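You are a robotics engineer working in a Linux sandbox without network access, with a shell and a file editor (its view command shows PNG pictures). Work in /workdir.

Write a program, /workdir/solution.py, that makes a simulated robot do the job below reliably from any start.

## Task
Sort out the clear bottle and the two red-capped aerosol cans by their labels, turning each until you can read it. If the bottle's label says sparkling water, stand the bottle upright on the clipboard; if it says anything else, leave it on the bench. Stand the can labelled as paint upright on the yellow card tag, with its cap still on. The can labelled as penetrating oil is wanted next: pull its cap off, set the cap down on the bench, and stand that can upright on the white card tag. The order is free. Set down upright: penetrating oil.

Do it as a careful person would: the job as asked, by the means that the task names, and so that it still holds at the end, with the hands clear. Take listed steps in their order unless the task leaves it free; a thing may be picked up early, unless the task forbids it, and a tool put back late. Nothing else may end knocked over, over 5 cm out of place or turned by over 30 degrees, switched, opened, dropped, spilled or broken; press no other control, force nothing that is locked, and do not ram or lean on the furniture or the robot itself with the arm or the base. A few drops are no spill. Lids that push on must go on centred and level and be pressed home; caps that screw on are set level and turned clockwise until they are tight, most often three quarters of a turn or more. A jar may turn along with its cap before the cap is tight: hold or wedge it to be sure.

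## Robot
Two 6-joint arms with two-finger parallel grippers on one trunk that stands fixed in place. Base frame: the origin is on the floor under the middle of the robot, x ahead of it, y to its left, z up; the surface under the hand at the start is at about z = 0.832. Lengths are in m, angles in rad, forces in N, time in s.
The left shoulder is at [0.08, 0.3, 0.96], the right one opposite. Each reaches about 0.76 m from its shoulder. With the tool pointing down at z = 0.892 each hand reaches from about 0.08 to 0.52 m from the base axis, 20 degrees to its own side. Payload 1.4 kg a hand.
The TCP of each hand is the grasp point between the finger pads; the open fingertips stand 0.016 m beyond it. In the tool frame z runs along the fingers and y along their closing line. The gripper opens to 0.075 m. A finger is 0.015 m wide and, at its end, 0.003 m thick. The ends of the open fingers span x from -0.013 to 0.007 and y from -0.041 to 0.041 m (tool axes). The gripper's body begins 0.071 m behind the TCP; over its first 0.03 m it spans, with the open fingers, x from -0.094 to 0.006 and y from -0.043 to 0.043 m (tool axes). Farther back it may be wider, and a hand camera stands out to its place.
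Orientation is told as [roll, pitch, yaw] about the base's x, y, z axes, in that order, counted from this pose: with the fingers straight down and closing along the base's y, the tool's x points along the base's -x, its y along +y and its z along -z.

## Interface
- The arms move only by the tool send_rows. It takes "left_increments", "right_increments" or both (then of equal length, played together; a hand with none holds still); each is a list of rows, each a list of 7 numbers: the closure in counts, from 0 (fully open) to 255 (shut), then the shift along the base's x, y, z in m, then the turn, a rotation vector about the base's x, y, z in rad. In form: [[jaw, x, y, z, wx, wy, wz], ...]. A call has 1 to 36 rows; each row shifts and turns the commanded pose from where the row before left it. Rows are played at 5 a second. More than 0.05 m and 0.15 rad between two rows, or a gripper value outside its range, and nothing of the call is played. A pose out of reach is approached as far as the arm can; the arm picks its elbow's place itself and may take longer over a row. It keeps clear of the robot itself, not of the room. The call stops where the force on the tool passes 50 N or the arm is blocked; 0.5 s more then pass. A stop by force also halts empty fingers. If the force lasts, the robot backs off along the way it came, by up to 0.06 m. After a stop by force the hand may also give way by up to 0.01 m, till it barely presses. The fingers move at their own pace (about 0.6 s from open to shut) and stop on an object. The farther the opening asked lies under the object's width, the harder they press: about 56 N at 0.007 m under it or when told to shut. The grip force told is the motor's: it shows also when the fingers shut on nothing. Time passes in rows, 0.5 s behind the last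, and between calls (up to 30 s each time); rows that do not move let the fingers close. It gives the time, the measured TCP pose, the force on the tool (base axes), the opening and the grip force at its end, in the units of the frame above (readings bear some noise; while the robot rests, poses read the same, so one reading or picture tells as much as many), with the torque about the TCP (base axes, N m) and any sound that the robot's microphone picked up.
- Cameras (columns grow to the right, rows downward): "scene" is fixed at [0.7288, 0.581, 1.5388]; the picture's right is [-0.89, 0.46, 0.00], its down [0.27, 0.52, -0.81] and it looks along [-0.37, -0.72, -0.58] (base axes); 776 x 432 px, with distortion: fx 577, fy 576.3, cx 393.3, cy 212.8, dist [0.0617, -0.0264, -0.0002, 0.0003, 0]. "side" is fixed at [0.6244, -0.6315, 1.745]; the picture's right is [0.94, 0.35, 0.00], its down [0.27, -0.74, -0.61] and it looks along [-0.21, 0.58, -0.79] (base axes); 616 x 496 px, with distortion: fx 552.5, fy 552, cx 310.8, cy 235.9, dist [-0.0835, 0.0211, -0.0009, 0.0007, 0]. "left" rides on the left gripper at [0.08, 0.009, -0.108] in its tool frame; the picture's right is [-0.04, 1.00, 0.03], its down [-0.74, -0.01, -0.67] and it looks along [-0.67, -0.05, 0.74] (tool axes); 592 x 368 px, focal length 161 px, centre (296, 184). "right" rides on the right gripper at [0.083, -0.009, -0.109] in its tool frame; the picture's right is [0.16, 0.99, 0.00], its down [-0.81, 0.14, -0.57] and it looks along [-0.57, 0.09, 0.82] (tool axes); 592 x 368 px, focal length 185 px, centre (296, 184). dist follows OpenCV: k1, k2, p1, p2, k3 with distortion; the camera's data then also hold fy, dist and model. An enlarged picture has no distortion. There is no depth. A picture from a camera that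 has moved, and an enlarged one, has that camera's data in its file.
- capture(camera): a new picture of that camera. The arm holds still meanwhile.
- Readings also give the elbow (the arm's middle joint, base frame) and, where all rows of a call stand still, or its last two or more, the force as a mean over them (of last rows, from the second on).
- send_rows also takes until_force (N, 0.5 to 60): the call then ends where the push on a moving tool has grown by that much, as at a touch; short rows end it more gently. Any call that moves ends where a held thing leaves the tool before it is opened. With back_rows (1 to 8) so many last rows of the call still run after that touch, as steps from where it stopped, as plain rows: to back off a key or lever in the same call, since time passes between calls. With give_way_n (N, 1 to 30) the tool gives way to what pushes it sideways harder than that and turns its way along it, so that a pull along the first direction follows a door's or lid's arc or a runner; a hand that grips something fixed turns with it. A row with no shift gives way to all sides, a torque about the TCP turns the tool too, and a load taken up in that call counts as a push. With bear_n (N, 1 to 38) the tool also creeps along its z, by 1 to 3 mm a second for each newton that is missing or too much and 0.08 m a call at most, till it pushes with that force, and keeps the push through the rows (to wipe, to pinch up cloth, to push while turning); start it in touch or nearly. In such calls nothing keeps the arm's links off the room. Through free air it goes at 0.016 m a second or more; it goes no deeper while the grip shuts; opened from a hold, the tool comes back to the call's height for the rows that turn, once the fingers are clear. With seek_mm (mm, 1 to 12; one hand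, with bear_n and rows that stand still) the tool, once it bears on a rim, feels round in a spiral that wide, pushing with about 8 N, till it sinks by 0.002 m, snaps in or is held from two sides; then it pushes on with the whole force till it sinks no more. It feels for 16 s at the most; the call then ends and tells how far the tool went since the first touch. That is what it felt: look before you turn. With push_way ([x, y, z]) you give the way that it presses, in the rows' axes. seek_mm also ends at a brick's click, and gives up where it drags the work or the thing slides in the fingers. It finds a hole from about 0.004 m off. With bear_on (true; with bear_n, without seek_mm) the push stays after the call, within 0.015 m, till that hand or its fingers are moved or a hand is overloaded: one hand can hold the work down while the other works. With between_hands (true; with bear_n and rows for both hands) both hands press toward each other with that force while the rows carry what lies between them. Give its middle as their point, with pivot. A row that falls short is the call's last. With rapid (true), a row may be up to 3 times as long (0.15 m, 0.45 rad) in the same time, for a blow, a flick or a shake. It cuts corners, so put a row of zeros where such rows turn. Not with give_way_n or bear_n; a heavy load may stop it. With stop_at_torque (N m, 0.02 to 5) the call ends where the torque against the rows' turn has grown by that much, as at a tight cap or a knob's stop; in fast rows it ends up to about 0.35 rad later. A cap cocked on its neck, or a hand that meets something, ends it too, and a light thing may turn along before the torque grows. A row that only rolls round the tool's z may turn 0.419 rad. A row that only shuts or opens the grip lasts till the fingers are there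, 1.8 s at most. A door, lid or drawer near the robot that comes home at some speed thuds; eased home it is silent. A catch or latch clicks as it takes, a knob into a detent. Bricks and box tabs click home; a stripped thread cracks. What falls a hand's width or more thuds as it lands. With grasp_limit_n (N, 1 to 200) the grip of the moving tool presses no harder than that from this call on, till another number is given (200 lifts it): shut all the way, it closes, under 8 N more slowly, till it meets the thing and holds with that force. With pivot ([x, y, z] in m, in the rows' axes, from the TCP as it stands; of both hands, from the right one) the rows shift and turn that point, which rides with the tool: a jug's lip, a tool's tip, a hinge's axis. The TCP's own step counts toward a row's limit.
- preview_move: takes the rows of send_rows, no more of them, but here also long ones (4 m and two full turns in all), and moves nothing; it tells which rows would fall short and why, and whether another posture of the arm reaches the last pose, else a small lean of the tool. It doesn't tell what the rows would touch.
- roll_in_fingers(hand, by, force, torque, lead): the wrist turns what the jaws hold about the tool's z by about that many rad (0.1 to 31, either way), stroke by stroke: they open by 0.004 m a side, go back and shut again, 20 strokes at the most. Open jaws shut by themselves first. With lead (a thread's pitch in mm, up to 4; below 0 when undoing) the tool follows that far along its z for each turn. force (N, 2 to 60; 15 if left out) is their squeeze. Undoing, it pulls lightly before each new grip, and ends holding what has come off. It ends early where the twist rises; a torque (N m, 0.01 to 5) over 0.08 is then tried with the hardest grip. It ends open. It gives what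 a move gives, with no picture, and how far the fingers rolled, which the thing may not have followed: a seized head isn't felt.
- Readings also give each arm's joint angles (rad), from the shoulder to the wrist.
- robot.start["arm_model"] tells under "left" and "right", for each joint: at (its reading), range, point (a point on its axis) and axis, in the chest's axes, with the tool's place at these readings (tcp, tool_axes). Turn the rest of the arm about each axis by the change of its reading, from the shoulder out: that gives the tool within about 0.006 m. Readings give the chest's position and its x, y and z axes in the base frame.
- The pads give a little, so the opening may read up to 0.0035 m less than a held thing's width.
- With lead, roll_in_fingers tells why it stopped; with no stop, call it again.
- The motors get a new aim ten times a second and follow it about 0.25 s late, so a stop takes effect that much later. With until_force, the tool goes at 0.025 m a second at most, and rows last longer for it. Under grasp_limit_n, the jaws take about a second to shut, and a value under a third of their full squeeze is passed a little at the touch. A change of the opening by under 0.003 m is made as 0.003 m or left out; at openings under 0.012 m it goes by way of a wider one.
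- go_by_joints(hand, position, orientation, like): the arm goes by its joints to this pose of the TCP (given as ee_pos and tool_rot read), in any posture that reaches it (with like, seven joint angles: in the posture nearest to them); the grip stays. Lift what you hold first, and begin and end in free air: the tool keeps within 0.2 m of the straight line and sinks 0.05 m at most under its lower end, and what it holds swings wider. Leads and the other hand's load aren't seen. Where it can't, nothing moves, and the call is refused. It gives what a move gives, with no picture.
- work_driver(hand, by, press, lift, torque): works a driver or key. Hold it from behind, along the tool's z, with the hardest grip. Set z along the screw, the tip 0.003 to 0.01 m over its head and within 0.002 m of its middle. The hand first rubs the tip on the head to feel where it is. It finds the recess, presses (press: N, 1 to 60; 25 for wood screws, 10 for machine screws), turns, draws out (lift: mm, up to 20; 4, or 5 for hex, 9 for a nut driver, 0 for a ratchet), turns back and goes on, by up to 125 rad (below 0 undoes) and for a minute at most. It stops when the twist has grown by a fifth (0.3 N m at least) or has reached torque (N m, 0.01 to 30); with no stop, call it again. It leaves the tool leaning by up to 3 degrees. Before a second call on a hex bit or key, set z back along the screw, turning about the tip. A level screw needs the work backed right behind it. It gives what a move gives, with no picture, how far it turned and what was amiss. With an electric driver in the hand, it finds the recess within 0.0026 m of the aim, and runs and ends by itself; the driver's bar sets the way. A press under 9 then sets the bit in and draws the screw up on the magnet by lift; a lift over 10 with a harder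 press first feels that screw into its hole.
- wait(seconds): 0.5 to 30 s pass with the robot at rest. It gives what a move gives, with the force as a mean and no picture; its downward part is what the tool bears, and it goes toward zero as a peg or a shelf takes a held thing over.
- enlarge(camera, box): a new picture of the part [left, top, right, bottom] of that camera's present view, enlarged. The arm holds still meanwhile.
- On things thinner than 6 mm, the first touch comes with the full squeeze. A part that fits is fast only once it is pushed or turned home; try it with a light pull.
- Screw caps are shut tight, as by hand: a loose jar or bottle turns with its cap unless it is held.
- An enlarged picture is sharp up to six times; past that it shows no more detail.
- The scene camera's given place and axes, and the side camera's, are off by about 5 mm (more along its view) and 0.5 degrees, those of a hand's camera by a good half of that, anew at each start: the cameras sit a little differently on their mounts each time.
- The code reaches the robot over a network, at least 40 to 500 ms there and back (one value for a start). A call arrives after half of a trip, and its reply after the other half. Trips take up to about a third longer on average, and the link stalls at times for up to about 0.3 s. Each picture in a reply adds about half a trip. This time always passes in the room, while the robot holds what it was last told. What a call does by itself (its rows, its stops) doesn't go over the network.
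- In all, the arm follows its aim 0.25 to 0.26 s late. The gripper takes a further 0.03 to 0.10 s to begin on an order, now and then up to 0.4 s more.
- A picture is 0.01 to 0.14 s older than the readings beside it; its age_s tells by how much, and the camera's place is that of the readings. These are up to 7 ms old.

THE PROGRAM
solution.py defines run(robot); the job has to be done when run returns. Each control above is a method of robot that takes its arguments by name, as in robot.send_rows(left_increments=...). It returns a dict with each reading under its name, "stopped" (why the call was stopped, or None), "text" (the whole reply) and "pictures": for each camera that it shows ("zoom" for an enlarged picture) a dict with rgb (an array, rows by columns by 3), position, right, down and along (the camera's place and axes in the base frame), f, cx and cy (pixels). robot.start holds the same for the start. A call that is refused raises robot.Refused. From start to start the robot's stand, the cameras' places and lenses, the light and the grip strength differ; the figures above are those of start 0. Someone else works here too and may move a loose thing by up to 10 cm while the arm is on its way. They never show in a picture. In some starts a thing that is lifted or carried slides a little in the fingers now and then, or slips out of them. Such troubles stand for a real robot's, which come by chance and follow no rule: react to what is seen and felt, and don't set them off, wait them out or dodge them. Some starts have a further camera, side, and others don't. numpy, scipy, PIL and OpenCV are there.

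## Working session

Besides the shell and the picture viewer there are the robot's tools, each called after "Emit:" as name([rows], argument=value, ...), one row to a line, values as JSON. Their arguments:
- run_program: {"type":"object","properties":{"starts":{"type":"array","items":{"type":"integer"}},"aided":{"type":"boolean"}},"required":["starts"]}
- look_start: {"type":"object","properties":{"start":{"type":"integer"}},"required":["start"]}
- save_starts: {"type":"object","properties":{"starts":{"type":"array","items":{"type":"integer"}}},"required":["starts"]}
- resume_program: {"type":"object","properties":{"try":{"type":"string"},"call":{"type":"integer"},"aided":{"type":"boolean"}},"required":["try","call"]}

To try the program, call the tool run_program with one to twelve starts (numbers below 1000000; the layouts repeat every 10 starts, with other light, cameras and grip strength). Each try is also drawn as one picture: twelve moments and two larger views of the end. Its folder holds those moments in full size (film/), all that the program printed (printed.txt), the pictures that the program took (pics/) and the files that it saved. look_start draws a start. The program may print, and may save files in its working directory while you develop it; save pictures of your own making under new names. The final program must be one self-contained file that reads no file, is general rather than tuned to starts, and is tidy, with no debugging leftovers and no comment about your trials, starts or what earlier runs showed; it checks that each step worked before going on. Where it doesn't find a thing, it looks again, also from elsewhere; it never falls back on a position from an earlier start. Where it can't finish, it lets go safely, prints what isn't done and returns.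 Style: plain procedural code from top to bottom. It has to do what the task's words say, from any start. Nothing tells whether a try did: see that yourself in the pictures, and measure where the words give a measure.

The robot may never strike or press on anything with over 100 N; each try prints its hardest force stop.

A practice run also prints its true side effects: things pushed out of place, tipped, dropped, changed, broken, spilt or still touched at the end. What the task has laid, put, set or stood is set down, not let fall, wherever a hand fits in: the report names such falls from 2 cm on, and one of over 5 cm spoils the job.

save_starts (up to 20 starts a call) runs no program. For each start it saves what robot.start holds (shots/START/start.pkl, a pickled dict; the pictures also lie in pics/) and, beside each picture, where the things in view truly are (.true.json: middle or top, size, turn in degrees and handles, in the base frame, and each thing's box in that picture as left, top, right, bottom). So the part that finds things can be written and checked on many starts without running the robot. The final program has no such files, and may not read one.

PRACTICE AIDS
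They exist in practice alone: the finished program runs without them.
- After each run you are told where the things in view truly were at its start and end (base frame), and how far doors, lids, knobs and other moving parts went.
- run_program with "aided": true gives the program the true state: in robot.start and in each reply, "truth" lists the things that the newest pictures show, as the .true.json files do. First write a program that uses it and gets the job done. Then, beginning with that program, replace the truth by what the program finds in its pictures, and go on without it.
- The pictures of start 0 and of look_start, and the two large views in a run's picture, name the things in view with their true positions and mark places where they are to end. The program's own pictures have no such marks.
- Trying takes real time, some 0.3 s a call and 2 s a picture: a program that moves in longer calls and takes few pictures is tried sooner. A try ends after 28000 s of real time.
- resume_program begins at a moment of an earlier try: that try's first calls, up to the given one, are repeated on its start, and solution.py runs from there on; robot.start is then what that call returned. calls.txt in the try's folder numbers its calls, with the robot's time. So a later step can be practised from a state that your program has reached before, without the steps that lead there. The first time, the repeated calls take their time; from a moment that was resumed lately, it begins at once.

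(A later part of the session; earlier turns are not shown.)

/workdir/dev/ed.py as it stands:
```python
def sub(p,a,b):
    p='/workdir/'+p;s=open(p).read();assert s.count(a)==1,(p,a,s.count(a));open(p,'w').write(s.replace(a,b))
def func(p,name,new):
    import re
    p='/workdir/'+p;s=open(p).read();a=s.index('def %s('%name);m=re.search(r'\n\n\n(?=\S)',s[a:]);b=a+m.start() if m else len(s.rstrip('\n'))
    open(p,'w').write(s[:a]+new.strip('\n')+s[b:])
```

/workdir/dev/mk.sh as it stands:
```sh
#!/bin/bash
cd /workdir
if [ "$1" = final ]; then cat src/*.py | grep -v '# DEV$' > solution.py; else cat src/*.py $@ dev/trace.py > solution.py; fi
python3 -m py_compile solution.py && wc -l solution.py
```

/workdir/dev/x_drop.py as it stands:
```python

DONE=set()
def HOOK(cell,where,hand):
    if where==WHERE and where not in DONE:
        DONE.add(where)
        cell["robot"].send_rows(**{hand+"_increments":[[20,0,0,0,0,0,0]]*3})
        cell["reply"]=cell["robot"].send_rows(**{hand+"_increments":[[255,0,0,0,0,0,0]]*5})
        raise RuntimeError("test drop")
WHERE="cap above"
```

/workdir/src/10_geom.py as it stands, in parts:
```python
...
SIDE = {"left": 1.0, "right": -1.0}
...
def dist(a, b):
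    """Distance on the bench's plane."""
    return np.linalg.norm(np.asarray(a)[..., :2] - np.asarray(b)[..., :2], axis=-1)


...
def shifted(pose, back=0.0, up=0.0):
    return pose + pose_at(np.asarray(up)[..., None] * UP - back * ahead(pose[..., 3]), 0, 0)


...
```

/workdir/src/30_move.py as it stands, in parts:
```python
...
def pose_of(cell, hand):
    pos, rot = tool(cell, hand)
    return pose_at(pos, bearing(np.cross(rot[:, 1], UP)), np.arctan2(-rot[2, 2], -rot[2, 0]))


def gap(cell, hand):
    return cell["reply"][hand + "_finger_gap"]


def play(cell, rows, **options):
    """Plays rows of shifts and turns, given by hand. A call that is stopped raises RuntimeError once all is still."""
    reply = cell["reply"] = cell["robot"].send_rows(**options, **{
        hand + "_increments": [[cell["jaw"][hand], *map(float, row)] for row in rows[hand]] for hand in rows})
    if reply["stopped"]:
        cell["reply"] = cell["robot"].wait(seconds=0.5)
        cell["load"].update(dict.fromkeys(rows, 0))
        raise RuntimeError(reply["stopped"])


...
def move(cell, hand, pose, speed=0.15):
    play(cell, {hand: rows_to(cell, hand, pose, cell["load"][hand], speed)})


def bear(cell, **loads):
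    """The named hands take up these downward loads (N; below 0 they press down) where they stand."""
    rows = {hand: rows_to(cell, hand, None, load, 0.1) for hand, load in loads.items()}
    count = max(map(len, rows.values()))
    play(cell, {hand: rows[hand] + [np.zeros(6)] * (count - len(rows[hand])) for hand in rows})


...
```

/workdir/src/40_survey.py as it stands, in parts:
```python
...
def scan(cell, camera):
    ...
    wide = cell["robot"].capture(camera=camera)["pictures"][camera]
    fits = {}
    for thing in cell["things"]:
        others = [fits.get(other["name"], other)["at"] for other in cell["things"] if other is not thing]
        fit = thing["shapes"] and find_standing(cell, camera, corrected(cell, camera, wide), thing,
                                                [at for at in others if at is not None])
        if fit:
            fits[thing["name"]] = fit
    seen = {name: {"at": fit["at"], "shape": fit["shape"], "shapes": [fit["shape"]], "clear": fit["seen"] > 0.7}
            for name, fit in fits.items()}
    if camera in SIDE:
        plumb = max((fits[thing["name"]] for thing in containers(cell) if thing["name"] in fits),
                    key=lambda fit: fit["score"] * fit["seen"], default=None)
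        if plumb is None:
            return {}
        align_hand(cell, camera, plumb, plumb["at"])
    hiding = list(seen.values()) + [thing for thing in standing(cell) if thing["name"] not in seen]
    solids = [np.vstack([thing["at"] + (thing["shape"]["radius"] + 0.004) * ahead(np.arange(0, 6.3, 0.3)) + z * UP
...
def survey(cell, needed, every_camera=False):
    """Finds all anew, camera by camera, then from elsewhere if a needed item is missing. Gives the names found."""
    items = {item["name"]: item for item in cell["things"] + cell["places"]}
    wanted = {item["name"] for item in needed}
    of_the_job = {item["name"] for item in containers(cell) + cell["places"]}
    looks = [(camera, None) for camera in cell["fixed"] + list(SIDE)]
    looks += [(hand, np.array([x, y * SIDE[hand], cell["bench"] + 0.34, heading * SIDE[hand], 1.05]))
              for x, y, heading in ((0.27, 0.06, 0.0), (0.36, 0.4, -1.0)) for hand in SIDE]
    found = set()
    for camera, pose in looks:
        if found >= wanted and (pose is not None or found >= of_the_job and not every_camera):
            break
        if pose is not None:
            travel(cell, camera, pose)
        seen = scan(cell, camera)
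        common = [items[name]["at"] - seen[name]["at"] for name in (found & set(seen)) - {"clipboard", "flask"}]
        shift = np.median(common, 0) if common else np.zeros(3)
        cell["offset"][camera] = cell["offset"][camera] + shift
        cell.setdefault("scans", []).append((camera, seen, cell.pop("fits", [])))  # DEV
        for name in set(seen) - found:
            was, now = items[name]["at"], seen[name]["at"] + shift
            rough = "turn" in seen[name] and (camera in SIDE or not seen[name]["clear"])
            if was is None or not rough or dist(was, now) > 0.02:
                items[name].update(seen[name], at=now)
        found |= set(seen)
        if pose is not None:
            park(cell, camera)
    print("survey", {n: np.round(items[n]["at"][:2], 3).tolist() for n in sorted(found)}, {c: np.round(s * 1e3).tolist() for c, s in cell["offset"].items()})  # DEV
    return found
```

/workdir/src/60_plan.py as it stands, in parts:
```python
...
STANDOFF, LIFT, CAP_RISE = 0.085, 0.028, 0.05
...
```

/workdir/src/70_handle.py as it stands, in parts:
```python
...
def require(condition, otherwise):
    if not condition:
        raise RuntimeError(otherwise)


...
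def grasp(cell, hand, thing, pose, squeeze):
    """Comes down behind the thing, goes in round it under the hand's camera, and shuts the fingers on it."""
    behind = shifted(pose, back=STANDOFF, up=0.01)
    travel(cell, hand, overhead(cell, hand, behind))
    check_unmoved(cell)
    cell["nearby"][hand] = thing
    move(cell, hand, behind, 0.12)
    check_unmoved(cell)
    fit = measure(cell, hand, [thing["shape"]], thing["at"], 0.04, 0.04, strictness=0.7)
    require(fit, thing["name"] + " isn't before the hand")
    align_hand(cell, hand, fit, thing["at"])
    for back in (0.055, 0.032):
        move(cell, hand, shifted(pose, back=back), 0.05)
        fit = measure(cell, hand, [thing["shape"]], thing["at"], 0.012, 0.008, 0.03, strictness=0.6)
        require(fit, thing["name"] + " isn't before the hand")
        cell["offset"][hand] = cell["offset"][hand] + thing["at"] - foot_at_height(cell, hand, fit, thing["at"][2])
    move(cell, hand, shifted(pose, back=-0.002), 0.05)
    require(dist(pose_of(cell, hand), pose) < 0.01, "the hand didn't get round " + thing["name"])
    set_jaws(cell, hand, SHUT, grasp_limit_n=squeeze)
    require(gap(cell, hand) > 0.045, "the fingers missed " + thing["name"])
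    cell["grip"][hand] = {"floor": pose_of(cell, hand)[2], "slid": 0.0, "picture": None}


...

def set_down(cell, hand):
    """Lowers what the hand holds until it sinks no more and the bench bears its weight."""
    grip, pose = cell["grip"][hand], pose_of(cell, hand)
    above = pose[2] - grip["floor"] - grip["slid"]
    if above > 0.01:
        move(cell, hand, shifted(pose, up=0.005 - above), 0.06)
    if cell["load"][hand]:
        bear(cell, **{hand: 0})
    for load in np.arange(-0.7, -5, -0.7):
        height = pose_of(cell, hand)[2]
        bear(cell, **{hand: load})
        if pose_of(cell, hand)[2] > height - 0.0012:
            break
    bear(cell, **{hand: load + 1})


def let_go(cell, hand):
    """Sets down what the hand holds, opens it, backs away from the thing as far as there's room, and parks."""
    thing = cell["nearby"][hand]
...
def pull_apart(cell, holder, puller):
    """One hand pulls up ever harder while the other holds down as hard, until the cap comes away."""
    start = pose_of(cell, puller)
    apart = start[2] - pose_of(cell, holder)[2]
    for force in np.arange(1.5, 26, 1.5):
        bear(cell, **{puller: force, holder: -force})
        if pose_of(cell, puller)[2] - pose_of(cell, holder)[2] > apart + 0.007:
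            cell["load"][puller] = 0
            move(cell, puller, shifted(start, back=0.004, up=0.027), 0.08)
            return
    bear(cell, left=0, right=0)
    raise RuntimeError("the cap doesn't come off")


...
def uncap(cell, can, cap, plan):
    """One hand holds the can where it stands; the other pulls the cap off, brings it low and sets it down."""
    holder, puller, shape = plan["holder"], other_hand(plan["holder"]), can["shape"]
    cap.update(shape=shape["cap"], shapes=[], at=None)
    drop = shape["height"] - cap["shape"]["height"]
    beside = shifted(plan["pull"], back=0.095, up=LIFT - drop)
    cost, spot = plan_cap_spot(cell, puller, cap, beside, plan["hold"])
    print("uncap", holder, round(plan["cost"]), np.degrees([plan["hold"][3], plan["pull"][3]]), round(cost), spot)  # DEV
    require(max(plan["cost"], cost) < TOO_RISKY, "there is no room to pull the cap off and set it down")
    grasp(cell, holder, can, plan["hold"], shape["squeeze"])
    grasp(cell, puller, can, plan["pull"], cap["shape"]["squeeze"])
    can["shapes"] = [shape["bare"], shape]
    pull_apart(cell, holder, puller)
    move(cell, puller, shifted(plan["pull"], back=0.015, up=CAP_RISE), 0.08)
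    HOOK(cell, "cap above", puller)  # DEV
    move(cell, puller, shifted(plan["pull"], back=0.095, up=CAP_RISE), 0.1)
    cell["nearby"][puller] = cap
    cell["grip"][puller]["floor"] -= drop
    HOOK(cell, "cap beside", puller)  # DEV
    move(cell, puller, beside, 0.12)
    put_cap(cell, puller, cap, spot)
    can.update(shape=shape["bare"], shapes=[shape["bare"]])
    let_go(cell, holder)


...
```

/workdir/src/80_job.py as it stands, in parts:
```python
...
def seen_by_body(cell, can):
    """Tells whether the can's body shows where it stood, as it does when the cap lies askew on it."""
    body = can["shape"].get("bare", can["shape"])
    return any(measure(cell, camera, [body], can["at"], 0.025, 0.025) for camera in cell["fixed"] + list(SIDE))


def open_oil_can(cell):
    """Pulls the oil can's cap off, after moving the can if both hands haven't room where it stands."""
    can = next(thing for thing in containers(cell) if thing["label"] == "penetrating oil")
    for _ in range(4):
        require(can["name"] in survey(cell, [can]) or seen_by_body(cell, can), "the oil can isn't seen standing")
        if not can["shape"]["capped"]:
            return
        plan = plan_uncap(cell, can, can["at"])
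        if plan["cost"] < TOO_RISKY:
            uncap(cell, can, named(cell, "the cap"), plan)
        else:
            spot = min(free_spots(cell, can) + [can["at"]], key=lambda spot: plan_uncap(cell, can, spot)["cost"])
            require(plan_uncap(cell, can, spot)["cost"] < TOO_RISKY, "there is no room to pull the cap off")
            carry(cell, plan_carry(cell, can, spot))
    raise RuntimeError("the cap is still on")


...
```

```bash
cd /workdir/dev; python3 tl.py 014 64 262 277 | cut -c1-150;python3 tl.py 014 64 345 385 | cut -c1-150; echo; python3 tl.py 014 65 310 560 | grep -v 'travel\|bear\|let_go\|set_jaw' | cut -c1-150 | grep ' l '; grep -B3 'passed its limit' ../runs/014_start65/trace.txt | head -4 | cut -c1-150
```

```text
266 l grasp d15,-35,-21 p392,178,154 r-75,46 L0.0 F0,1,2 g75 | O 416,111,1 t0 y-3 W 424,114,0 t0 y94 cap 416,111,131 t0 y-3  
268 l grasp d6,-25,1 p396,154,151 r-75,46 L0.0 F-1,1,0 g75 |  
270 l grasp d11,-32,4 p403,124,155 r-75,46 L0.0 F-5,0,0 g75 |  
271 l set_jaw d0,0,0 p406,124,155 r-75,46 L0.0 F-3,1,0 g65 | O 415,111,1 t0 y-3 cap 415,111,131 t0 y-3  
272 l bear d3,-2,6 p406,124,157 r-75,46 L1.5 F-3,0,-1 g65 | cap 416,111,134 t0 y-2 pop 
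272 r bear d-2,-2,-10 p410,111,96 r105,12 L-1.5 F-2,-2,3 g65 | pop 
273 l bear d3,-2,6 p409,121,161 r-75,45 L3.0 F-3,0,-2 g65 | O 416,111,1 t0 y-3 cap 419,108,137 t1 y-3  
273 r bear d-2,-2,-10 p409,112,96 r105,13 L-3.0 F1,-1,3 g65 |  
274 l pull_ap d-5,7,20 p406,123,181 r-75,45 L0.0 F0,-1,-3 g65 | cap 415,109,157 t1 y-3  
275 l uncap d-4,15,24 p402,139,203 r-75,46 L0.0 F-4,0,-4 g65 | cap 411,125,180 t0 y-3  
276 l HOOK d0,0,0 p403,139,206 r-75,46 L0.0 F0,-1,-2 g69 | cap 409,132,112 t31 y-2  
277 l HOOK d0,0,0 p402,139,208 r-75,46 L0.0 F-1,1,-1 g0 | W 424,114,0 t0 y93  
345 r grasp d-10,33,-1 p408,107,92 r105,13 L0.0 F-6,-3,-1 g75 | O 415,111,1 t0 y-3 W 424,114,0 t0 y93 cap 409,132,112 t31 y-2  
346 r set_jaw d0,0,0 p409,107,94 r105,13 L0.0 F-2,-1,1 g65 | O 413,111,1 t0 y-3 cap 407,131,113 t29 y-4  
347 l travel d143,-67,-4 p381,202,284 r-63,32 L0.0 F-4,-3,-4 g75 |  
352 l grasp d4,1,-119 p388,204,172 r-75,45 L0.0 F1,2,3 g75 |  
358 l grasp d9,-33,-45 p394,174,155 r-75,46 L0.0 F0,1,2 g75 |  
360 l grasp d4,-19,0 p396,153,152 r-75,46 L0.0 F-4,1,-1 g75 |  
362 l grasp d11,-34,3 p403,123,154 r-75,46 L0.0 F-7,3,-3 g75 |  
363 l set_jaw d0,0,0 p403,123,154 r-75,46 L0.0 F-3,3,-1 g74 | O 414,111,1 t0 y-3 cap 408,131,113 t29 y-4  
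364 l bear d3,-2,6 p404,123,154 r-75,46 L1.5 F-2,2,-1 g74 |  
364 r bear d-2,-2,-10 p409,107,93 r105,13 L-1.5 F-3,-3,2 g65 |  
365 l bear d3,-2,6 p404,123,154 r-75,46 L3.0 F-4,3,-4 g74 |  
365 r bear d-2,-3,-10 p409,107,93 r105,13 L-3.0 F-1,-2,4 g65 |  
366 l bear d3,-2,6 p404,123,155 r-75,46 L4.5 F-1,1,-3 g74 |  
366 r bear d-2,-3,-10 p409,107,92 r105,13 L-4.5 F-4,-2,5 g65 |  
367 l bear d3,-2,6 p404,123,155 r-75,46 L6.0 F-1,3,-4 g74 |  
367 r bear d-2,-3,-10 p409,107,92 r105,13 L-6.0 F-3,-3,6 g65 |  
368 l bear d2,-2,6 p404,123,155 r-75,46 L7.5 F-1,3,-6 g74 |  
368 r bear d-2,-3,-9 p409,107,91 r105,13 L-7.5 F-2,-2,8 g65 |  
369 l bear d2,-2,6 p404,122,156 r-75,46 L9.0 F0,1,-8 g74 |  
369 r bear d-3,-3,-9 p409,107,91 r105,14 L-9.0 F-2,-3,10 g65 |  
370 l bear d2,-2,7 p404,122,156 r-75,46 L10.5 F-5,3,-11 g74 |  
370 r bear d-3,-3,-9 p409,107,90 r105,14 L-10.5 F-1,-2,10 g65 |  
371 l bear d2,-2,7 p404,122,156 r-75,46 L12.0 F-2,2,-11 g74 |  
371 r bear d-3,-4,-9 p408,106,90 r105,14 L-12.0 F-2,-2,12 g65 |  
372 l bear d2,-2,7 p404,122,156 r-75,46 L13.5 F0,2,-11 g74 |  
372 r bear d-3,-4,-9 p408,106,89 r105,14 L-13.5 F1,-2,14 g65 |  
373 l bear d2,-2,7 p404,122,156 r-75,46 L15.0 F-3,4,-13 g74 |  
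373 r bear d-3,-4,-9 p408,106,89 r105,14 L-15.0 F1,-2,15 g65 |  
374 l pull_ap d-2,5,25 p403,128,164 r-74,48 L0.0 F-9,-1,-22 g74 | O 411,116,7 t1 y-3 cap 405,136,120 t28 y-3  
375 l uncap d0,8,41 p419,126,206 r-75,44 L0.0 F2,0,1 g54 | O 410,113,1 t0 y-3 cap 416,133,114 t29 y-4  and): the force on the tool passed 
377 l set_jaw d0,0,0 p417,123,211 r-76,43 L0.0 F0,-1,1 g75 | cap 417,133,114 t31 y-9  
378 l let_go d-19,77,20 p396,203,221 r-75,45 L0.0 F0,-1,-2 g75 |  
379 l travel d0,0,95 p399,201,286 r-64,32 L0.0 F-1,-2,-3 g75 |  
380 l travel d-159,69,4 p242,271,295 r-15,51 L0.0 F0,3,-4 g75 |  
381 r bear d24,32,94 p431,137,170 r107,4 L0.0 F-3,-3,-1 g65 | O 436,143,68 t14 y-1 cap 431,148,200 t18 y-6  
382 r bear d0,-1,-5 p430,137,167 r108,5 L-0.7 F2,1,-1 g65 | O 436,142,66 t14 y0 cap 431,148,197 t18 y-6  
383 r bear d-1,-1,-5 p429,136,163 r108,5 L-1.4 F-2,-2,-1 g65 | O 434,141,62 t13 y0 cap 430,147,193 t19 y-6  
384 r bear d-1,-1,-5 p429,136,161 r108,5 L-2.1 F0,-1,-1 g65 | O 434,141,61 t13 y0 cap 430,147,191 t19 y-6  
385 r bear d-1,-1,-5 p429,135,157 r108,5 L-2.8 F2,-1,0 g65 | O 433,141,57 t12 y0 cap 431,148,187 t19 y-6  

346 l grasp d3,-1,-118 p359,210,171 r-85,45 L0.0 F-1,-1,1 g75 |  
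353 l grasp d-2,-60,-33 p361,182,155 r-86,46 L0.0 F2,1,2 g75 | cap 364,141,110 t29 y-32  
355 l grasp d-1,-30,0 p365,166,155 r-84,47 L0.0 F1,6,3 g75 | cap 364,141,110 t29 y-38  
357 l grasp d0,-38,0 p365,153,155 r-82,51 L0.0 F-3,15,7 g75 | O 370,114,0 t0 y-40 cap 365,133,111 t29 y-36  
410 l grasp d2,-2,-123 p355,192,171 r-85,45 L0.0 F-2,1,0 g75 |  
417 l grasp d-3,-63,-46 p365,166,162 r-84,46 L0.0 F2,5,6 g74 | O 366,121,1 t0 y-41 cap 359,141,114 t29 y-56  
419 l grasp d-4,-13,-7 p367,148,161 r-83,47 L0.0 F0,8,9 g75 | O 369,119,0 t0 y-41 cap 363,139,114 t29 y-57  
421 l grasp d0,-39,-6 p371,130,160 r-83,49 L0.0 F-4,20,15 g75 | O 380,108,1 t0 y-42 cap 373,127,114 t29 y-57  
476 l grasp d1,-2,-123 p344,177,172 r-90,45 L0.0 F1,2,3 g75 | W 371,124,0 t0 y93 cap 353,145,114 t29 y-57  
483 l grasp d7,-44,-51 p347,151,155 r-90,46 L0.0 F2,3,3 g75 | cap 358,140,121 t17 y-63  
485 l grasp d-9,-17,0 p354,139,156 r-88,48 L0.0 F4,8,6 g75 | cap 359,136,124 t12 y-61  
487 l grasp d-10,-44,-1 p355,115,163 r-86,49 L0.0 F2,18,12 g75 | O 360,118,-1 t5 y-37 cap 359,119,133 t3 y-59  
544 l grasp d3,-3,-124 p366,185,178 r-89,44 L0.0 F4,2,8 g75 | W 371,125,0 t0 y93 cap 341,149,113 t31 y-59  
551 l grasp d-26,-24,-56 p394,173,208 r-86,44 L0.0 F-2,20,34 g74 | O 356,121,1 t0 y-35 W 371,125,0 t0 y94 cap 349,141,113 t32 y-58  
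553 l grasp d-19,-44,-53 p398,170,216 r-85,44 L0.0 F0,2,5 g75 | O 370,110,1 t0 y-36 cap 362,130,114 t32 y-59  nd): the force on the tool passed i
  #551 t642 l d-26,-24,-56 p394,173,208.0 r-86,44.3,9.5 L0.0 F-2,20,34 g74.5 grasp<uncap   
  #552 enlarge left measure<grasp<uncap<open_oil_can
fit left [(0.175, np.float64(0.38), 0.61, 1.0)] [ 5. -4. -7.] [ 1.1 -0.2]
  #553 t644 l d-19,-44,-53 p398,170,216.2 r-85,44.1,12.7 L0.0 F-0,2,5 g74.6 grasp<uncap stopped in row 5 (left hand): the force on the tool passed its
```

```bash
cd /workdir/dev; grep -E '^survey' ../runs/014_start64/trace.txt | sed "s/'clipboard[^]]*]//; s/'the bottle[^]]*]//; s/[' ]//g" | cut -c1-220; awk '/#6[0-7][0-9] /{p=1} /#671 /{p=0} p' ../runs/014_start64/trace.txt | grep -E 'capture|flat yel|^fit.*0.198|^surv' | cut -c1-110 | tail -22
```

```text
survey{,onecan:[0.515,0.177],,theothercan:[0.49,-0.033],whitetag:[0.411,0.129],yellowtag:[0.646,0.018]}{scene:[0.0,0.0,0.0],right:[-10.0,13.0,5.0],left:[-2.0,27.0,17.0]}
survey{,onecan:[0.517,0.164],,theothercan:[0.492,-0.046],whitetag:[0.413,0.116],yellowtag:[0.648,0.005]}{scene:[2.0,-13.0,0.0],right:[-8.0,0.0,5.0],left:[0.0,14.0,17.0]}
survey{,onecan:[0.651,0.008],,theothercan:[0.492,-0.045],whitetag:[0.413,0.116],yellowtag:[0.648,0.005]}{scene:[2.0,-13.0,0.0],right:[-8.0,0.0,5.0],left:[-4.0,10.0,17.0]}
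survey{,onecan:[0.651,0.008],,theothercan:[0.408,0.114],whitetag:[0.413,0.116],yellowtag:[0.648,0.005]}{scene:[2.0,-13.0,0.0],right:[-7.0,2.0,5.0],left:[-5.0,11.0,7.0]}
survey{,onecan:[0.651,0.008],,theothercan:[0.408,0.114],whitetag:[0.413,0.116],yellowtag:[0.648,0.005]}{scene:[2.0,-13.0,0.0],right:[-6.0,3.0,6.0],left:[-1.0,3.0,7.0]}
survey{,onecan:[0.651,0.008],,theothercan:[0.408,0.114],whitetag:[0.413,0.116],yellowtag:[0.648,0.005]}{scene:[2.0,-13.0,0.0],right:[-6.0,3.0,5.0],left:[-0.0,3.0,7.0]}
survey{,onecan:[0.651,0.008],,whitetag:[0.413,0.116],yellowtag:[0.625,-0.006]}{scene:[2.0,-13.0,0.0],right:[0.0,0.0,0.0],left:[0.0,0.0,0.0]}
survey{,onecan:[0.651,0.008],,theothercan:[0.421,0.159],whitetag:[0.436,0.111],yellowtag:[0.625,-0.006]}{scene:[2.0,-13.0,0.0],right:[-3.0,7.0,14.0],left:[12.0,-1.0,40.0]}
survey{,onecan:[0.651,0.008],,theothercan:[0.423,0.162],whitetag:[0.436,0.111],yellowtag:[0.625,-0.006]}{scene:[2.0,-13.0,0.0],right:[-4.0,6.0,12.0],left:[12.0,-2.0,44.0]}
survey{,onecan:[0.651,0.008],,theothercan:[0.42,0.164],whitetag:[0.436,0.111],yellowtag:[0.625,-0.006]}{scene:[2.0,-13.0,0.0],right:[-2.0,6.0,14.0],left:[11.0,-2.0,43.0]}
survey{,onecan:[0.651,0.008],,whitetag:[0.436,0.111],yellowtag:[0.625,-0.006]}{scene:[2.0,-13.0,0.0],right:[0.0,0.0,0.0],left:[0.0,0.0,0.0]}
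survey{,onecan:[0.651,0.008],,whitetag:[0.436,0.111],yellowtag:[0.625,-0.006]}{scene:[2.0,-13.0,0.0],right:[0.0,0.0,0.0],left:[0.0,0.0,0.0]}
survey{,onecan:[0.627,-0.007],,whitetag:[0.436,0.111],yellowtag:[0.648,0.004]}{scene:[2.0,-13.0,0.0],right:[0.0,0.0,0.0],left:[0.0,0.0,0.0]}
survey{,onecan:[0.649,0.004],,whitetag:[0.436,0.111],yellowtag:[0.648,0.004]}{scene:[2.0,-13.0,0.0],right:[0.0,0.0,0.0],left:[0.0,0.0,0.0]}
survey{,onecan:[0.649,0.004],,whitetag:[0.436,0.111],yellowtag:[0.648,0.004]}{scene:[2.0,-13.0,0.0],right:[0.0,0.0,0.0],left:[0.0,0.0,0.0]}
survey{,onecan:[0.649,0.004],,whitetag:[0.436,0.111],yellowtag:[0.648,0.004]}{scene:[2.0,-13.0,0.0],right:[0.0,0.0,0.0],left:[0.0,0.0,0.0]}
survey{,onecan:[0.649,0.004],,whitetag:[0.436,0.111],yellowtag:[0.648,0.004]}{scene:[2.0,-13.0,0.0],right:[0.0,0.0,0.0],left:[0.0,0.0,0.0]}
survey{,onecan:[0.649,0.004],,whitetag:[0.436,0.111],yellowtag:[0.648,0.004]}{scene:[2.0,-13.0,0.0],right:[0.0,0.0,0.0],left:[0.0,0.0,0.0]}
survey{,onecan:[0.649,0.004],,whitetag:[0.436,0.111],yellowtag:[0.648,0.004]}{scene:[2.0,-13.0,0.0],right:[0.0,0.0,0.0],left:[0.0,0.0,0.0]}
survey {'clipboard': [0.537, -0.231], 'one can': [0.649, 0.004], 'the bottle': [0.539, -0.244], 'white tag': [
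  #967 capture scene survey<stand_in_places<attempt
fit scene [(0.198, np.float64(0.65), 1.0, 1.0)] [ -1.  -8. -10.] [ 0.9 -0.3]
flat yellow tag [0.649 0.002] score 0.33 edges 0.84 least 14.7 shown 0.59
  #971 capture left survey<stand_in_places<attempt
fit left [(0.198, np.float64(0.43), 0.62, 1.0)] [ 29. -43. -21.] [-2.6  3.8]
  #975 capture right survey<stand_in_places<attempt
fit right [(0.198, np.float64(0.57), 0.9, 1.0)] [  7. -10. -15.] [0.2 1.1]
flat yellow tag [ 0.631 -0.011] score 0.45 edges 0.65 least 22.4 shown 0.76
  #980 capture left survey<stand_in_places<attempt
fit left [(0.198, np.float64(0.57), 0.91, 1.0)] [ 33.  -4. -30.] [-2.3 -0.4]
flat yellow tag [0.651 0.011] score 0.41 edges 0.66 least 25.4 shown 0.78
  #986 capture right survey<stand_in_places<attempt
fit right [(0.198, np.float64(0.54), 0.94, 1.0)] [ 46. -12.  -9.] [-4.4  1.1]
flat yellow tag [0.645 0.002] score 0.49 edges 0.69 least 23.7 shown 0.75
  #992 capture left survey<stand_in_places<attempt
fit left [(0.198, np.float64(0.6), 0.9, 1.0)] [ 11. -23.   7.] [-0.2  1.4]
flat yellow tag [ 0.661 -0.012] score 0.25 edges 0.69 least 14.1 shown 0.55
  #998 capture right survey<stand_in_places<attempt
fit right [(0.198, np.float64(0.61), 0.93, 1.0)] [  5. -10. -17.] [0.3 1.2]
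flat yellow tag [0.656 0.002] score 0.52 edges 0.73 least 25.0 shown 0.74
survey {'clipboard': [0.537, -0.231], 'one can': [0.649, 0.004], 'the bottle': [0.539, -0.244], 'white tag': [
```

View /workdir/runs/014_start64/film.png

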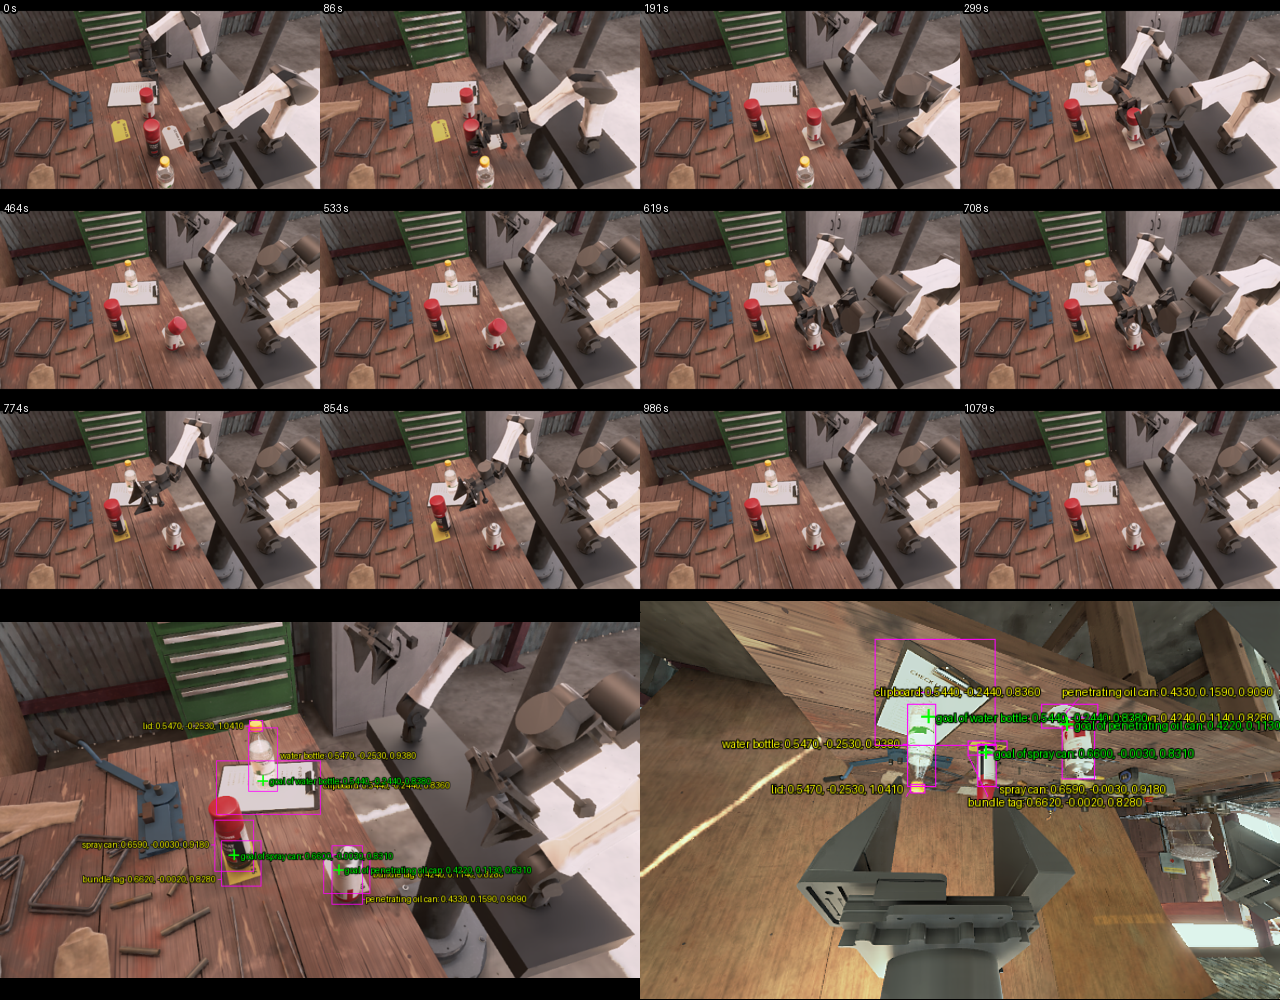

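```bash
cd /workdir/dev; for d in ../runs/*; do [ -e $d/pics/000_side.png ] || echo -n "noside:$(basename $d) "; done; echo; python3 - <<'E'
from ed import *
import re
sub('src/40_survey.py','''"shapes": [fit["shape"]], "clear": fit["seen"] > 0.7}
            for name, fit in fits.items()}''','''"clear": fit["seen"] > 0.7} for name, fit in fits.items()}''')
sub('src/40_survey.py','''            rough = "turn" in seen[name] and (camera in SIDE or not seen[name]["clear"])
            if was is None or not rough or dist(was, now) > 0.02:''','''            doubt = 0.045 if camera in SIDE else 0.0 if seen[name]["clear"] else 0.02
            if was is None or "shape" in seen[name] or dist(was, now) >= doubt:''')
sub('src/30_move.py','''dict.fromkeys(rows, 0))''','''{hand: 0 for hand in SIDE if hand in rows or hand + " hand" in reply["stopped"]})''')
sub('src/70_handle.py','''    require(gap(cell, hand) > 0.045, "the fingers missed "''','''    require(0.045 < gap(cell, hand) < 0.072, "the fingers missed "''')
func('src/70_handle.py','set_down','''
def set_down(cell, hand):
    """Lowers what the hand holds until it sinks no more and the bench bears its weight."""
    grip = cell["grip"][hand]
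    for _ in range(4):
        pose = pose_of(cell, hand)
        above = pose[2] - grip["floor"] - grip["slid"]
        if above > 0.012:
            move(cell, hand, shifted(pose, up=0.004 - above), 0.06)
        elif cell["load"][hand]:
            bear(cell, **{hand: 0})
    for load in np.arange(-0.7, -5, -0.7):
        height = pose_of(cell, hand)[2]
        bear(cell, **{hand: load})
        if pose_of(cell, hand)[2] > height - 0.0012:
            break
    bear(cell, **{hand: load + 1})
''')
sub('src/70_handle.py','shifted(start, back=0.004, up=0.027)','shifted(start, back=0.002, up=0.027)')
sub('src/70_handle.py','''    move(cell, puller, shifted(plan["pull"], back=0.015, up=CAP_RISE), 0.08)
''','')
sub('src/70_handle.py','''            move(cell, puller, shifted(start, back=0.002, up=0.027), 0.08)
''','''            for rise in (CAP_RISE / 2, CAP_RISE):
                move(cell, puller, shifted(start, back=0.002, up=rise), 0.08)
''')
sub('src/70_handle.py','back=0.095, up=CAP_RISE), 0.1)','back=0.095, up=CAP_RISE), 0.18)')
sub('src/80_job.py',' or seen_by_body(cell, can)','')
s=open('/workdir/src/80_job.py').read();s=re.sub(r'def seen_by_body.*?\n\n\n','',s,flags=re.S);open('/workdir/src/80_job.py','w').write(s)
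E
./mk.sh dev/x_drop.py
```

```text
noside:012_start58 
1394 solution.py
```

Emit:
run_program(starts=[66,67,68,63], aided=true)

```text
start 66: the program ran to its end; ended at 537 s after 447 calls; force stops 0; side effects: none; picture: runs/015_start66/film.png
truly, at the start (base frame, m): water bottle middle [0.484, 0.292, 0.948], turned 20.0 degrees; clipboard middle [0.549, -0.243, 0.851], turned 105.0 degrees; spray can middle [0.514, 0.17, 0.931], turned -180.0 degrees; bundle tag middle [0.654, 0.017, 0.842], turned 96.0 degrees; penetrating oil can middle [0.481, -0.037, 0.922], turned -8.0 degrees; bundle tag middle [0.412, 0.123, 0.842], turned 96.0 degrees; lid middle [0.484, 0.292, 1.052], turned 20.0 degrees; lid middle [0.514, 0.17, 1.014], turned -180.0 degrees; thin straight rod middle [0.57, 0.428, 0.845], turned 6.0 degrees; vacuum flask middle [0.317, 0.591, 0.968], turned -6.0 degrees; thin straight rod leg middle [0.592, 0.211, 0.845], turned to 0.0 degrees (shut 0.0, open 50.0); lid middle [0.481, -0.037, 0.994], turned -8.0 degrees; rusty thin straight rod middle [0.605, 0.425, 0.845], turned 6.0 degrees; rusty thin straight rod leg middle [0.627, 0.209, 0.845], turned to -0.0 degrees (shut 0.0, open 50.0); flask cup middle [0.317, 0.591, 1.074], turned -6.0 degrees; thin straight rod middle [0.641, 0.423, 0.845], turned 6.0 degrees
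truly, at the end (base frame, m): water bottle middle [0.561, -0.244, 0.952], turned 1.0 degrees; clipboard middle [0.551, -0.245, 0.851], turned 105.0 degrees; spray can middle [0.658, 0.008, 0.932], turned 121.0 degrees; bundle tag middle [0.659, 0.014, 0.842], turned 96.0 degrees; penetrating oil can middle [0.414, 0.127, 0.923], turned -9.0 degrees; bundle tag middle [0.413, 0.123, 0.842], turned 97.0 degrees; lid middle [0.561, -0.244, 1.056], turned 1.0 degrees; flask cup middle [0.317, 0.591, 1.074], turned -6.0 degrees; lid middle [0.478, 0.292, 0.864], turned 49.0 degrees; vacuum flask middle [0.317, 0.591, 0.968], turned -6.0 degrees; thin straight rod outer bend middle [0.582, 0.308, 0.845], turned to 0.0 degrees (shut 0.0, open 50.0); thin straight rod middle bend middle [0.581, 0.319, 0.845], turned to 0.0 degrees (shut 0.0, open 50.0); thin straight rod inner bend middle [0.58, 0.331, 0.845], turned to 0.0 degrees (shut 0.0, open 50.0); thin straight rod leg middle [0.592, 0.211, 0.845], turned to 0.0 degrees (shut 0.0, open 50.0)
truly, parts that move: thin straight rod leg turns from 0 (shut) to 50 (open) degrees: 0 at the start, 0 to 0 on the way, 0 at the end; rusty thin straight rod leg turns from 0 (shut) to 50 (open) degrees: -0 at the start, -0 to -0 on the way, -0 at the end; thin straight rod outer bend turns from 0 (shut) to 50 (open) degrees: 0 at the start, 0 to 0 on the way, 0 at the end; thin straight rod middle bend turns from 0 (shut) to 50 (open) degrees: 0 at the start, 0 to 0 on the way, 0 at the end; thin straight rod inner bend turns from 0 (shut) to 50 (open) degrees: 0 at the start, 0 to 0 on the way, 0 at the end; thin straight rod leg turns from 0 (shut) to 50 (open) degrees: 0 at the start, 0 to 0 on the way, 0 at the end; thin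 straight rod leg turns from 0 (shut) to 50 (open) degrees: 0 at the start, 0 to 0 on the way, 0 at the end; rusty thin straight rod outer bend turns from 0 (shut) to 50 (open) degrees: -0 at the start, -0 to -0 on the way, -0 at the end
Trouble: test drop

start 67: the program ran to its end; ended at 469 s after 372 calls; force stops 0; side effects: none; picture: runs/015_start67/film.png
truly, at the start (base frame, m): water bottle middle [0.451, -0.083, 0.945], turned 8.0 degrees; clipboard middle [0.471, -0.329, 0.848], turned 80.0 degrees; spray can middle [0.502, 0.062, 0.928], turned -175.0 degrees; bundle tag middle [0.609, -0.08, 0.839], turned 87.0 degrees; penetrating oil can middle [0.513, 0.243, 0.919], turned 10.0 degrees; bundle tag middle [0.385, 0.061, 0.839], turned 87.0 degrees; lid middle [0.513, 0.243, 0.991], turned 10.0 degrees; lid middle [0.451, -0.083, 1.048], turned 8.0 degrees; thin straight rod middle [0.586, 0.339, 0.841], turned -3.0 degrees; rusty thin straight rod middle [0.62, 0.332, 0.841], turned -3.0 degrees; thin straight rod leg middle [0.575, 0.121, 0.841], turned to 0.0 degrees (shut 0.0, open 50.0); lid middle [0.502, 0.062, 1.011], turned -175.0 degrees; rusty thin straight rod leg middle [0.61, 0.114, 0.841], turned to -0.0 degrees (shut 0.0, open 50.0); thin straight rod middle [0.676, 0.319, 0.841], turned -11.0 degrees; thin straight rod leg middle [0.633, 0.105, 0.841], turned to 0.0 degrees (shut 0.0, open 50.0); tape measure middle [0.618, 0.547, 0.87], turned -35.0 degrees
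truly, at the end (base frame, m): water bottle middle [0.486, -0.325, 0.949], turned 8.0 degrees; clipboard middle [0.471, -0.329, 0.848], turned 80.0 degrees; spray can middle [0.608, -0.082, 0.929], turned 165.0 degrees; bundle tag middle [0.609, -0.08, 0.839], turned 87.0 degrees; penetrating oil can middle [0.391, 0.055, 0.92], turned -16.0 degrees; bundle tag middle [0.385, 0.062, 0.839], turned 88.0 degrees; lid middle [0.486, -0.325, 1.053], turned 8.0 degrees; lid middle [0.523, 0.244, 0.861], turned 66.0 degrees; lid middle [0.608, -0.082, 1.012], turned 165.0 degrees; thin straight rod inner bend middle [0.581, 0.242, 0.841], turned to 0.0 degrees (shut 0.0, open 50.0); thin straight rod middle bend middle [0.581, 0.23, 0.841], turned to 0.0 degrees (shut 0.0, open 50.0); thin straight rod outer bend middle [0.58, 0.218, 0.841], turned to 0.0 degrees (shut 0.0, open 50.0); thin straight rod middle [0.586, 0.339, 0.841], turned -3.0 degrees
truly, parts that move: thin straight rod leg turns from 0 (shut) to 50 (open) degrees: 0 at the start, 0 to 0 on the way, 0 at the end; rusty thin straight rod leg turns from 0 (shut) to 50 (open) degrees: -0 at the start, -0 to -0 on the way, -0 at the end; thin straight rod leg turns from 0 (shut) to 50 (open) degrees: 0 at the start, 0 to 0 on the way, 0 at the end; thin straight rod leg turns from 0 (shut) to 50 (open) degrees: 0 at the start, 0 to 0 on the way, 0 at the end; thin straight rod middle bend turns from 0 (shut) to 50 (open) degrees: 0 at the start, 0 to 0 on the way, 0 at the end; thin straight rod outer bend turns from 0 (shut) to 50 (open) degrees: 0 at the start, 0 to 0 on the way, 0 at the end; thin straight rod inner bend turns from 0 (shut) to 50 (open) degrees: 0 at the start, 0 to 0 on the way, 0 at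 the end; rusty thin straight rod inner bend turns from 0 (shut) to 50 (open) degrees: -0 at the start, -0 to -0 on the way, -0 at the end
Trouble: test drop

start 68: the program ran to its end; ended at 526 s after 455 calls; force stops 0; side effects: none; picture: runs/015_start68/film.png
truly, at the start (base frame, m): water bottle middle [0.533, 0.205, 0.934], turned 22.0 degrees; clipboard middle [0.57, -0.204, 0.836], turned 100.0 degrees; spray can middle [0.505, 0.017, 0.917], turned -174.0 degrees; bundle tag middle [0.671, 0.075, 0.828], turned 95.0 degrees; penetrating oil can middle [0.507, 0.365, 0.908], turned 25.0 degrees; bundle tag middle [0.43, 0.183, 0.828], turned 95.0 degrees; lid middle [0.507, 0.365, 0.98], turned 25.0 degrees; lid middle [0.533, 0.205, 1.038], turned 22.0 degrees; thin straight rod inner bend middle [0.585, 0.379, 0.831], turned to -0.0 degrees (shut 0.0, open 50.0); thin straight rod middle bend middle [0.588, 0.367, 0.831], turned to 0.0 degrees (shut 0.0, open 50.0); thin straight rod outer bend middle [0.591, 0.356, 0.831], turned to 0.0 degrees (shut 0.0, open 50.0); thin straight rod middle [0.559, 0.472, 0.831], turned 15.0 degrees; thin straight rod leg middle [0.617, 0.262, 0.831], turned to 0.0 degrees (shut 0.0, open 50.0); rusty thin straight rod outer bend middle [0.637, 0.363, 0.831], turned to -0.0 degrees (shut 0.0, open 50.0); rusty thin straight rod leg middle [0.646, 0.266, 0.831], turned to -0.0 degrees (shut 0.0, open 50.0); lid middle [0.505, 0.017, 1.0], turned -174.0 degrees
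truly, at the end (base frame, m): water bottle middle [0.575, -0.206, 0.938], turned 21.0 degrees; clipboard middle [0.57, -0.204, 0.836], turned 100.0 degrees; spray can middle [0.672, 0.071, 0.918], turned -176.0 degrees; bundle tag middle [0.671, 0.075, 0.828], turned 95.0 degrees; penetrating oil can middle [0.43, 0.178, 0.909], turned -45.0 degrees; bundle tag middle [0.431, 0.183, 0.828], turned 96.0 degrees; lid middle [0.575, -0.206, 1.041], turned 21.0 degrees; lid middle [0.501, 0.364, 0.861], turned 96.0 degrees
truly, parts that move: thin straight rod inner bend turns from 0 (shut) to 50 (open) degrees: -0 at the start, -0 to -0 on the way, -0 at the end; thin straight rod middle bend turns from 0 (shut) to 50 (open) degrees: 0 at the start, 0 to 0 on the way, 0 at the end; thin straight rod outer bend turns from 0 (shut) to 50 (open) degrees: 0 at the start, 0 to 0 on the way, 0 at the end; thin straight rod leg turns from 0 (shut) to 50 (open) degrees: 0 at the start, 0 to 0 on the way, 0 at the end; rusty thin straight rod outer bend turns from 0 (shut) to 50 (open) degrees: -0 at the start, -0 to -0 on the way, -0 at the end; rusty thin straight rod leg turns from 0 (shut) to 50 (open) degrees: -0 at the start, -0 to -0 on the way, -0 at the end; thin straight rod leg turns from 0 (shut) to 50 (open) degrees: 0 at the start, 0 to 0 on the way, 0 at the end; thin straight rod leg turns from 0 (shut) to 50 (open) degrees: 0 at the start, 0 to 0 on the way, 0 at the end
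Trouble: test drop
Trouble: the cap isn't before the hand
Trouble: the fingers missed the cap
Trouble: the fingers missed the cap
Not done: the cap isn't seen set down on the bench.

start 63: the program ran to its end; ended at 383 s after 360 calls; force stops 0; side effects: none; picture: runs/015_start63/film.png
truly, at the start (base frame, m): water bottle middle [0.487, -0.087, 0.933], turned 14.0 degrees; clipboard middle [0.557, -0.308, 0.837], turned 86.0 degrees; spray can middle [0.575, 0.108, 0.916], turned -160.0 degrees; bundle tag middle [0.677, -0.039, 0.827], turned 92.0 degrees; penetrating oil can middle [0.517, 0.249, 0.908], turned -7.0 degrees; bundle tag middle [0.442, 0.081, 0.827], turned 92.0 degrees; lid middle [0.517, 0.249, 0.98], turned -7.0 degrees; thin straight rod outer bend middle [0.565, 0.256, 0.83], turned to 0.0 degrees (shut 0.0, open 50.0); thin straight rod middle bend middle [0.568, 0.268, 0.83], turned to 0.0 degrees (shut 0.0, open 50.0); thin straight rod inner bend middle [0.571, 0.279, 0.83], turned to 0.0 degrees (shut 0.0, open 50.0); lid middle [0.487, -0.087, 1.037], turned 14.0 degrees; thin straight rod leg middle [0.545, 0.161, 0.83], turned to 0.0 degrees (shut 0.0, open 50.0); thin straight rod middle [0.592, 0.374, 0.83], turned -12.0 degrees; vacuum flask middle [0.565, -0.557, 0.953], turned 1.0 degrees; lid middle [0.575, 0.108, 1.0], turned -160.0 degrees; flask cup middle [0.565, -0.557, 1.059], turned 1.0 degrees
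truly, at the end (base frame, m): water bottle middle [0.564, -0.306, 0.938], turned 15.0 degrees; clipboard middle [0.557, -0.308, 0.837], turned 86.0 degrees; spray can middle [0.679, -0.038, 0.917], turned -159.0 degrees; bundle tag middle [0.677, -0.039, 0.827], turned 92.0 degrees; penetrating oil can middle [0.433, 0.089, 0.909], turned 4.0 degrees; bundle tag middle [0.443, 0.081, 0.827], turned 92.0 degrees; lid middle [0.564, -0.306, 1.041], turned 15.0 degrees; lid middle [0.513, 0.25, 0.85], turned 53.0 degrees; thin straight rod leg middle [0.545, 0.161, 0.83], turned to 0.0 degrees (shut 0.0, open 50.0); thin straight rod outer bend middle [0.565, 0.256, 0.83], turned to 0.0 degrees (shut 0.0, open 50.0); flask cup middle [0.565, -0.557, 1.059], turned 1.0 degrees; thin straight rod middle bend middle [0.568, 0.268, 0.83], turned to 0.0 degrees (shut 0.0, open 50.0); thin straight rod inner bend middle [0.571, 0.279, 0.83], turned to 0.0 degrees (shut 0.0, open 50.0)
truly, parts that move: thin straight rod outer bend turns from 0 (shut) to 50 (open) degrees: 0 at the start, 0 to 0 on the way, 0 at the end; thin straight rod middle bend turns from 0 (shut) to 50 (open) degrees: 0 at the start, 0 to 0 on the way, 0 at the end; thin straight rod inner bend turns from 0 (shut) to 50 (open) degrees: 0 at the start, 0 to 0 on the way, 0 at the end; thin straight rod leg turns from 0 (shut) to 50 (open) degrees: 0 at the start, 0 to 0 on the way, 0 at the end; thin straight rod leg turns from 0 (shut) to 50 (open) degrees: 0 at the start, 0 to 0 on the way, 0 at the end; rusty thin straight rod leg turns from 0 (shut) to 50 (open) degrees: -0 at the start, -0 to -0 on the way, -0 at the end; thin straight rod leg turns from 0 (shut) to 50 (open) degrees: 0 at the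 start, 0 to 0 on the way, 0 at the end; thin straight rod outer bend turns from 0 (shut) to 50 (open) degrees: 0 at the start, 0 to 0 on the way, 0 at the end
Trouble: test drop
```

```bash
cd /workdir && ls && cat dev/mk.sh && wc -l src/*.py && ls | head -50 && ls tries 2>/dev/null | tail -20
```

```text
__pycache__
dev
pics
runs
shots
solution.py
src
start0
view
#!/bin/bash
cd /workdir
if [ "$1" = final ]; then cat src/*.py | grep -v '# DEV$' > solution.py; else cat src/*.py $@ dev/trace.py > solution.py; fi
python3 -m py_compile solution.py && wc -l solution.py
  138 src/10_geom.py
  210 src/20_fit.py
  175 src/30_move.py
  196 src/40_survey.py
   77 src/50_label.py
  184 src/60_plan.py
  189 src/70_handle.py
  175 src/80_job.py
 1344 total
__pycache__
dev
pics
runs
shots
solution.py
src
start0
view
```

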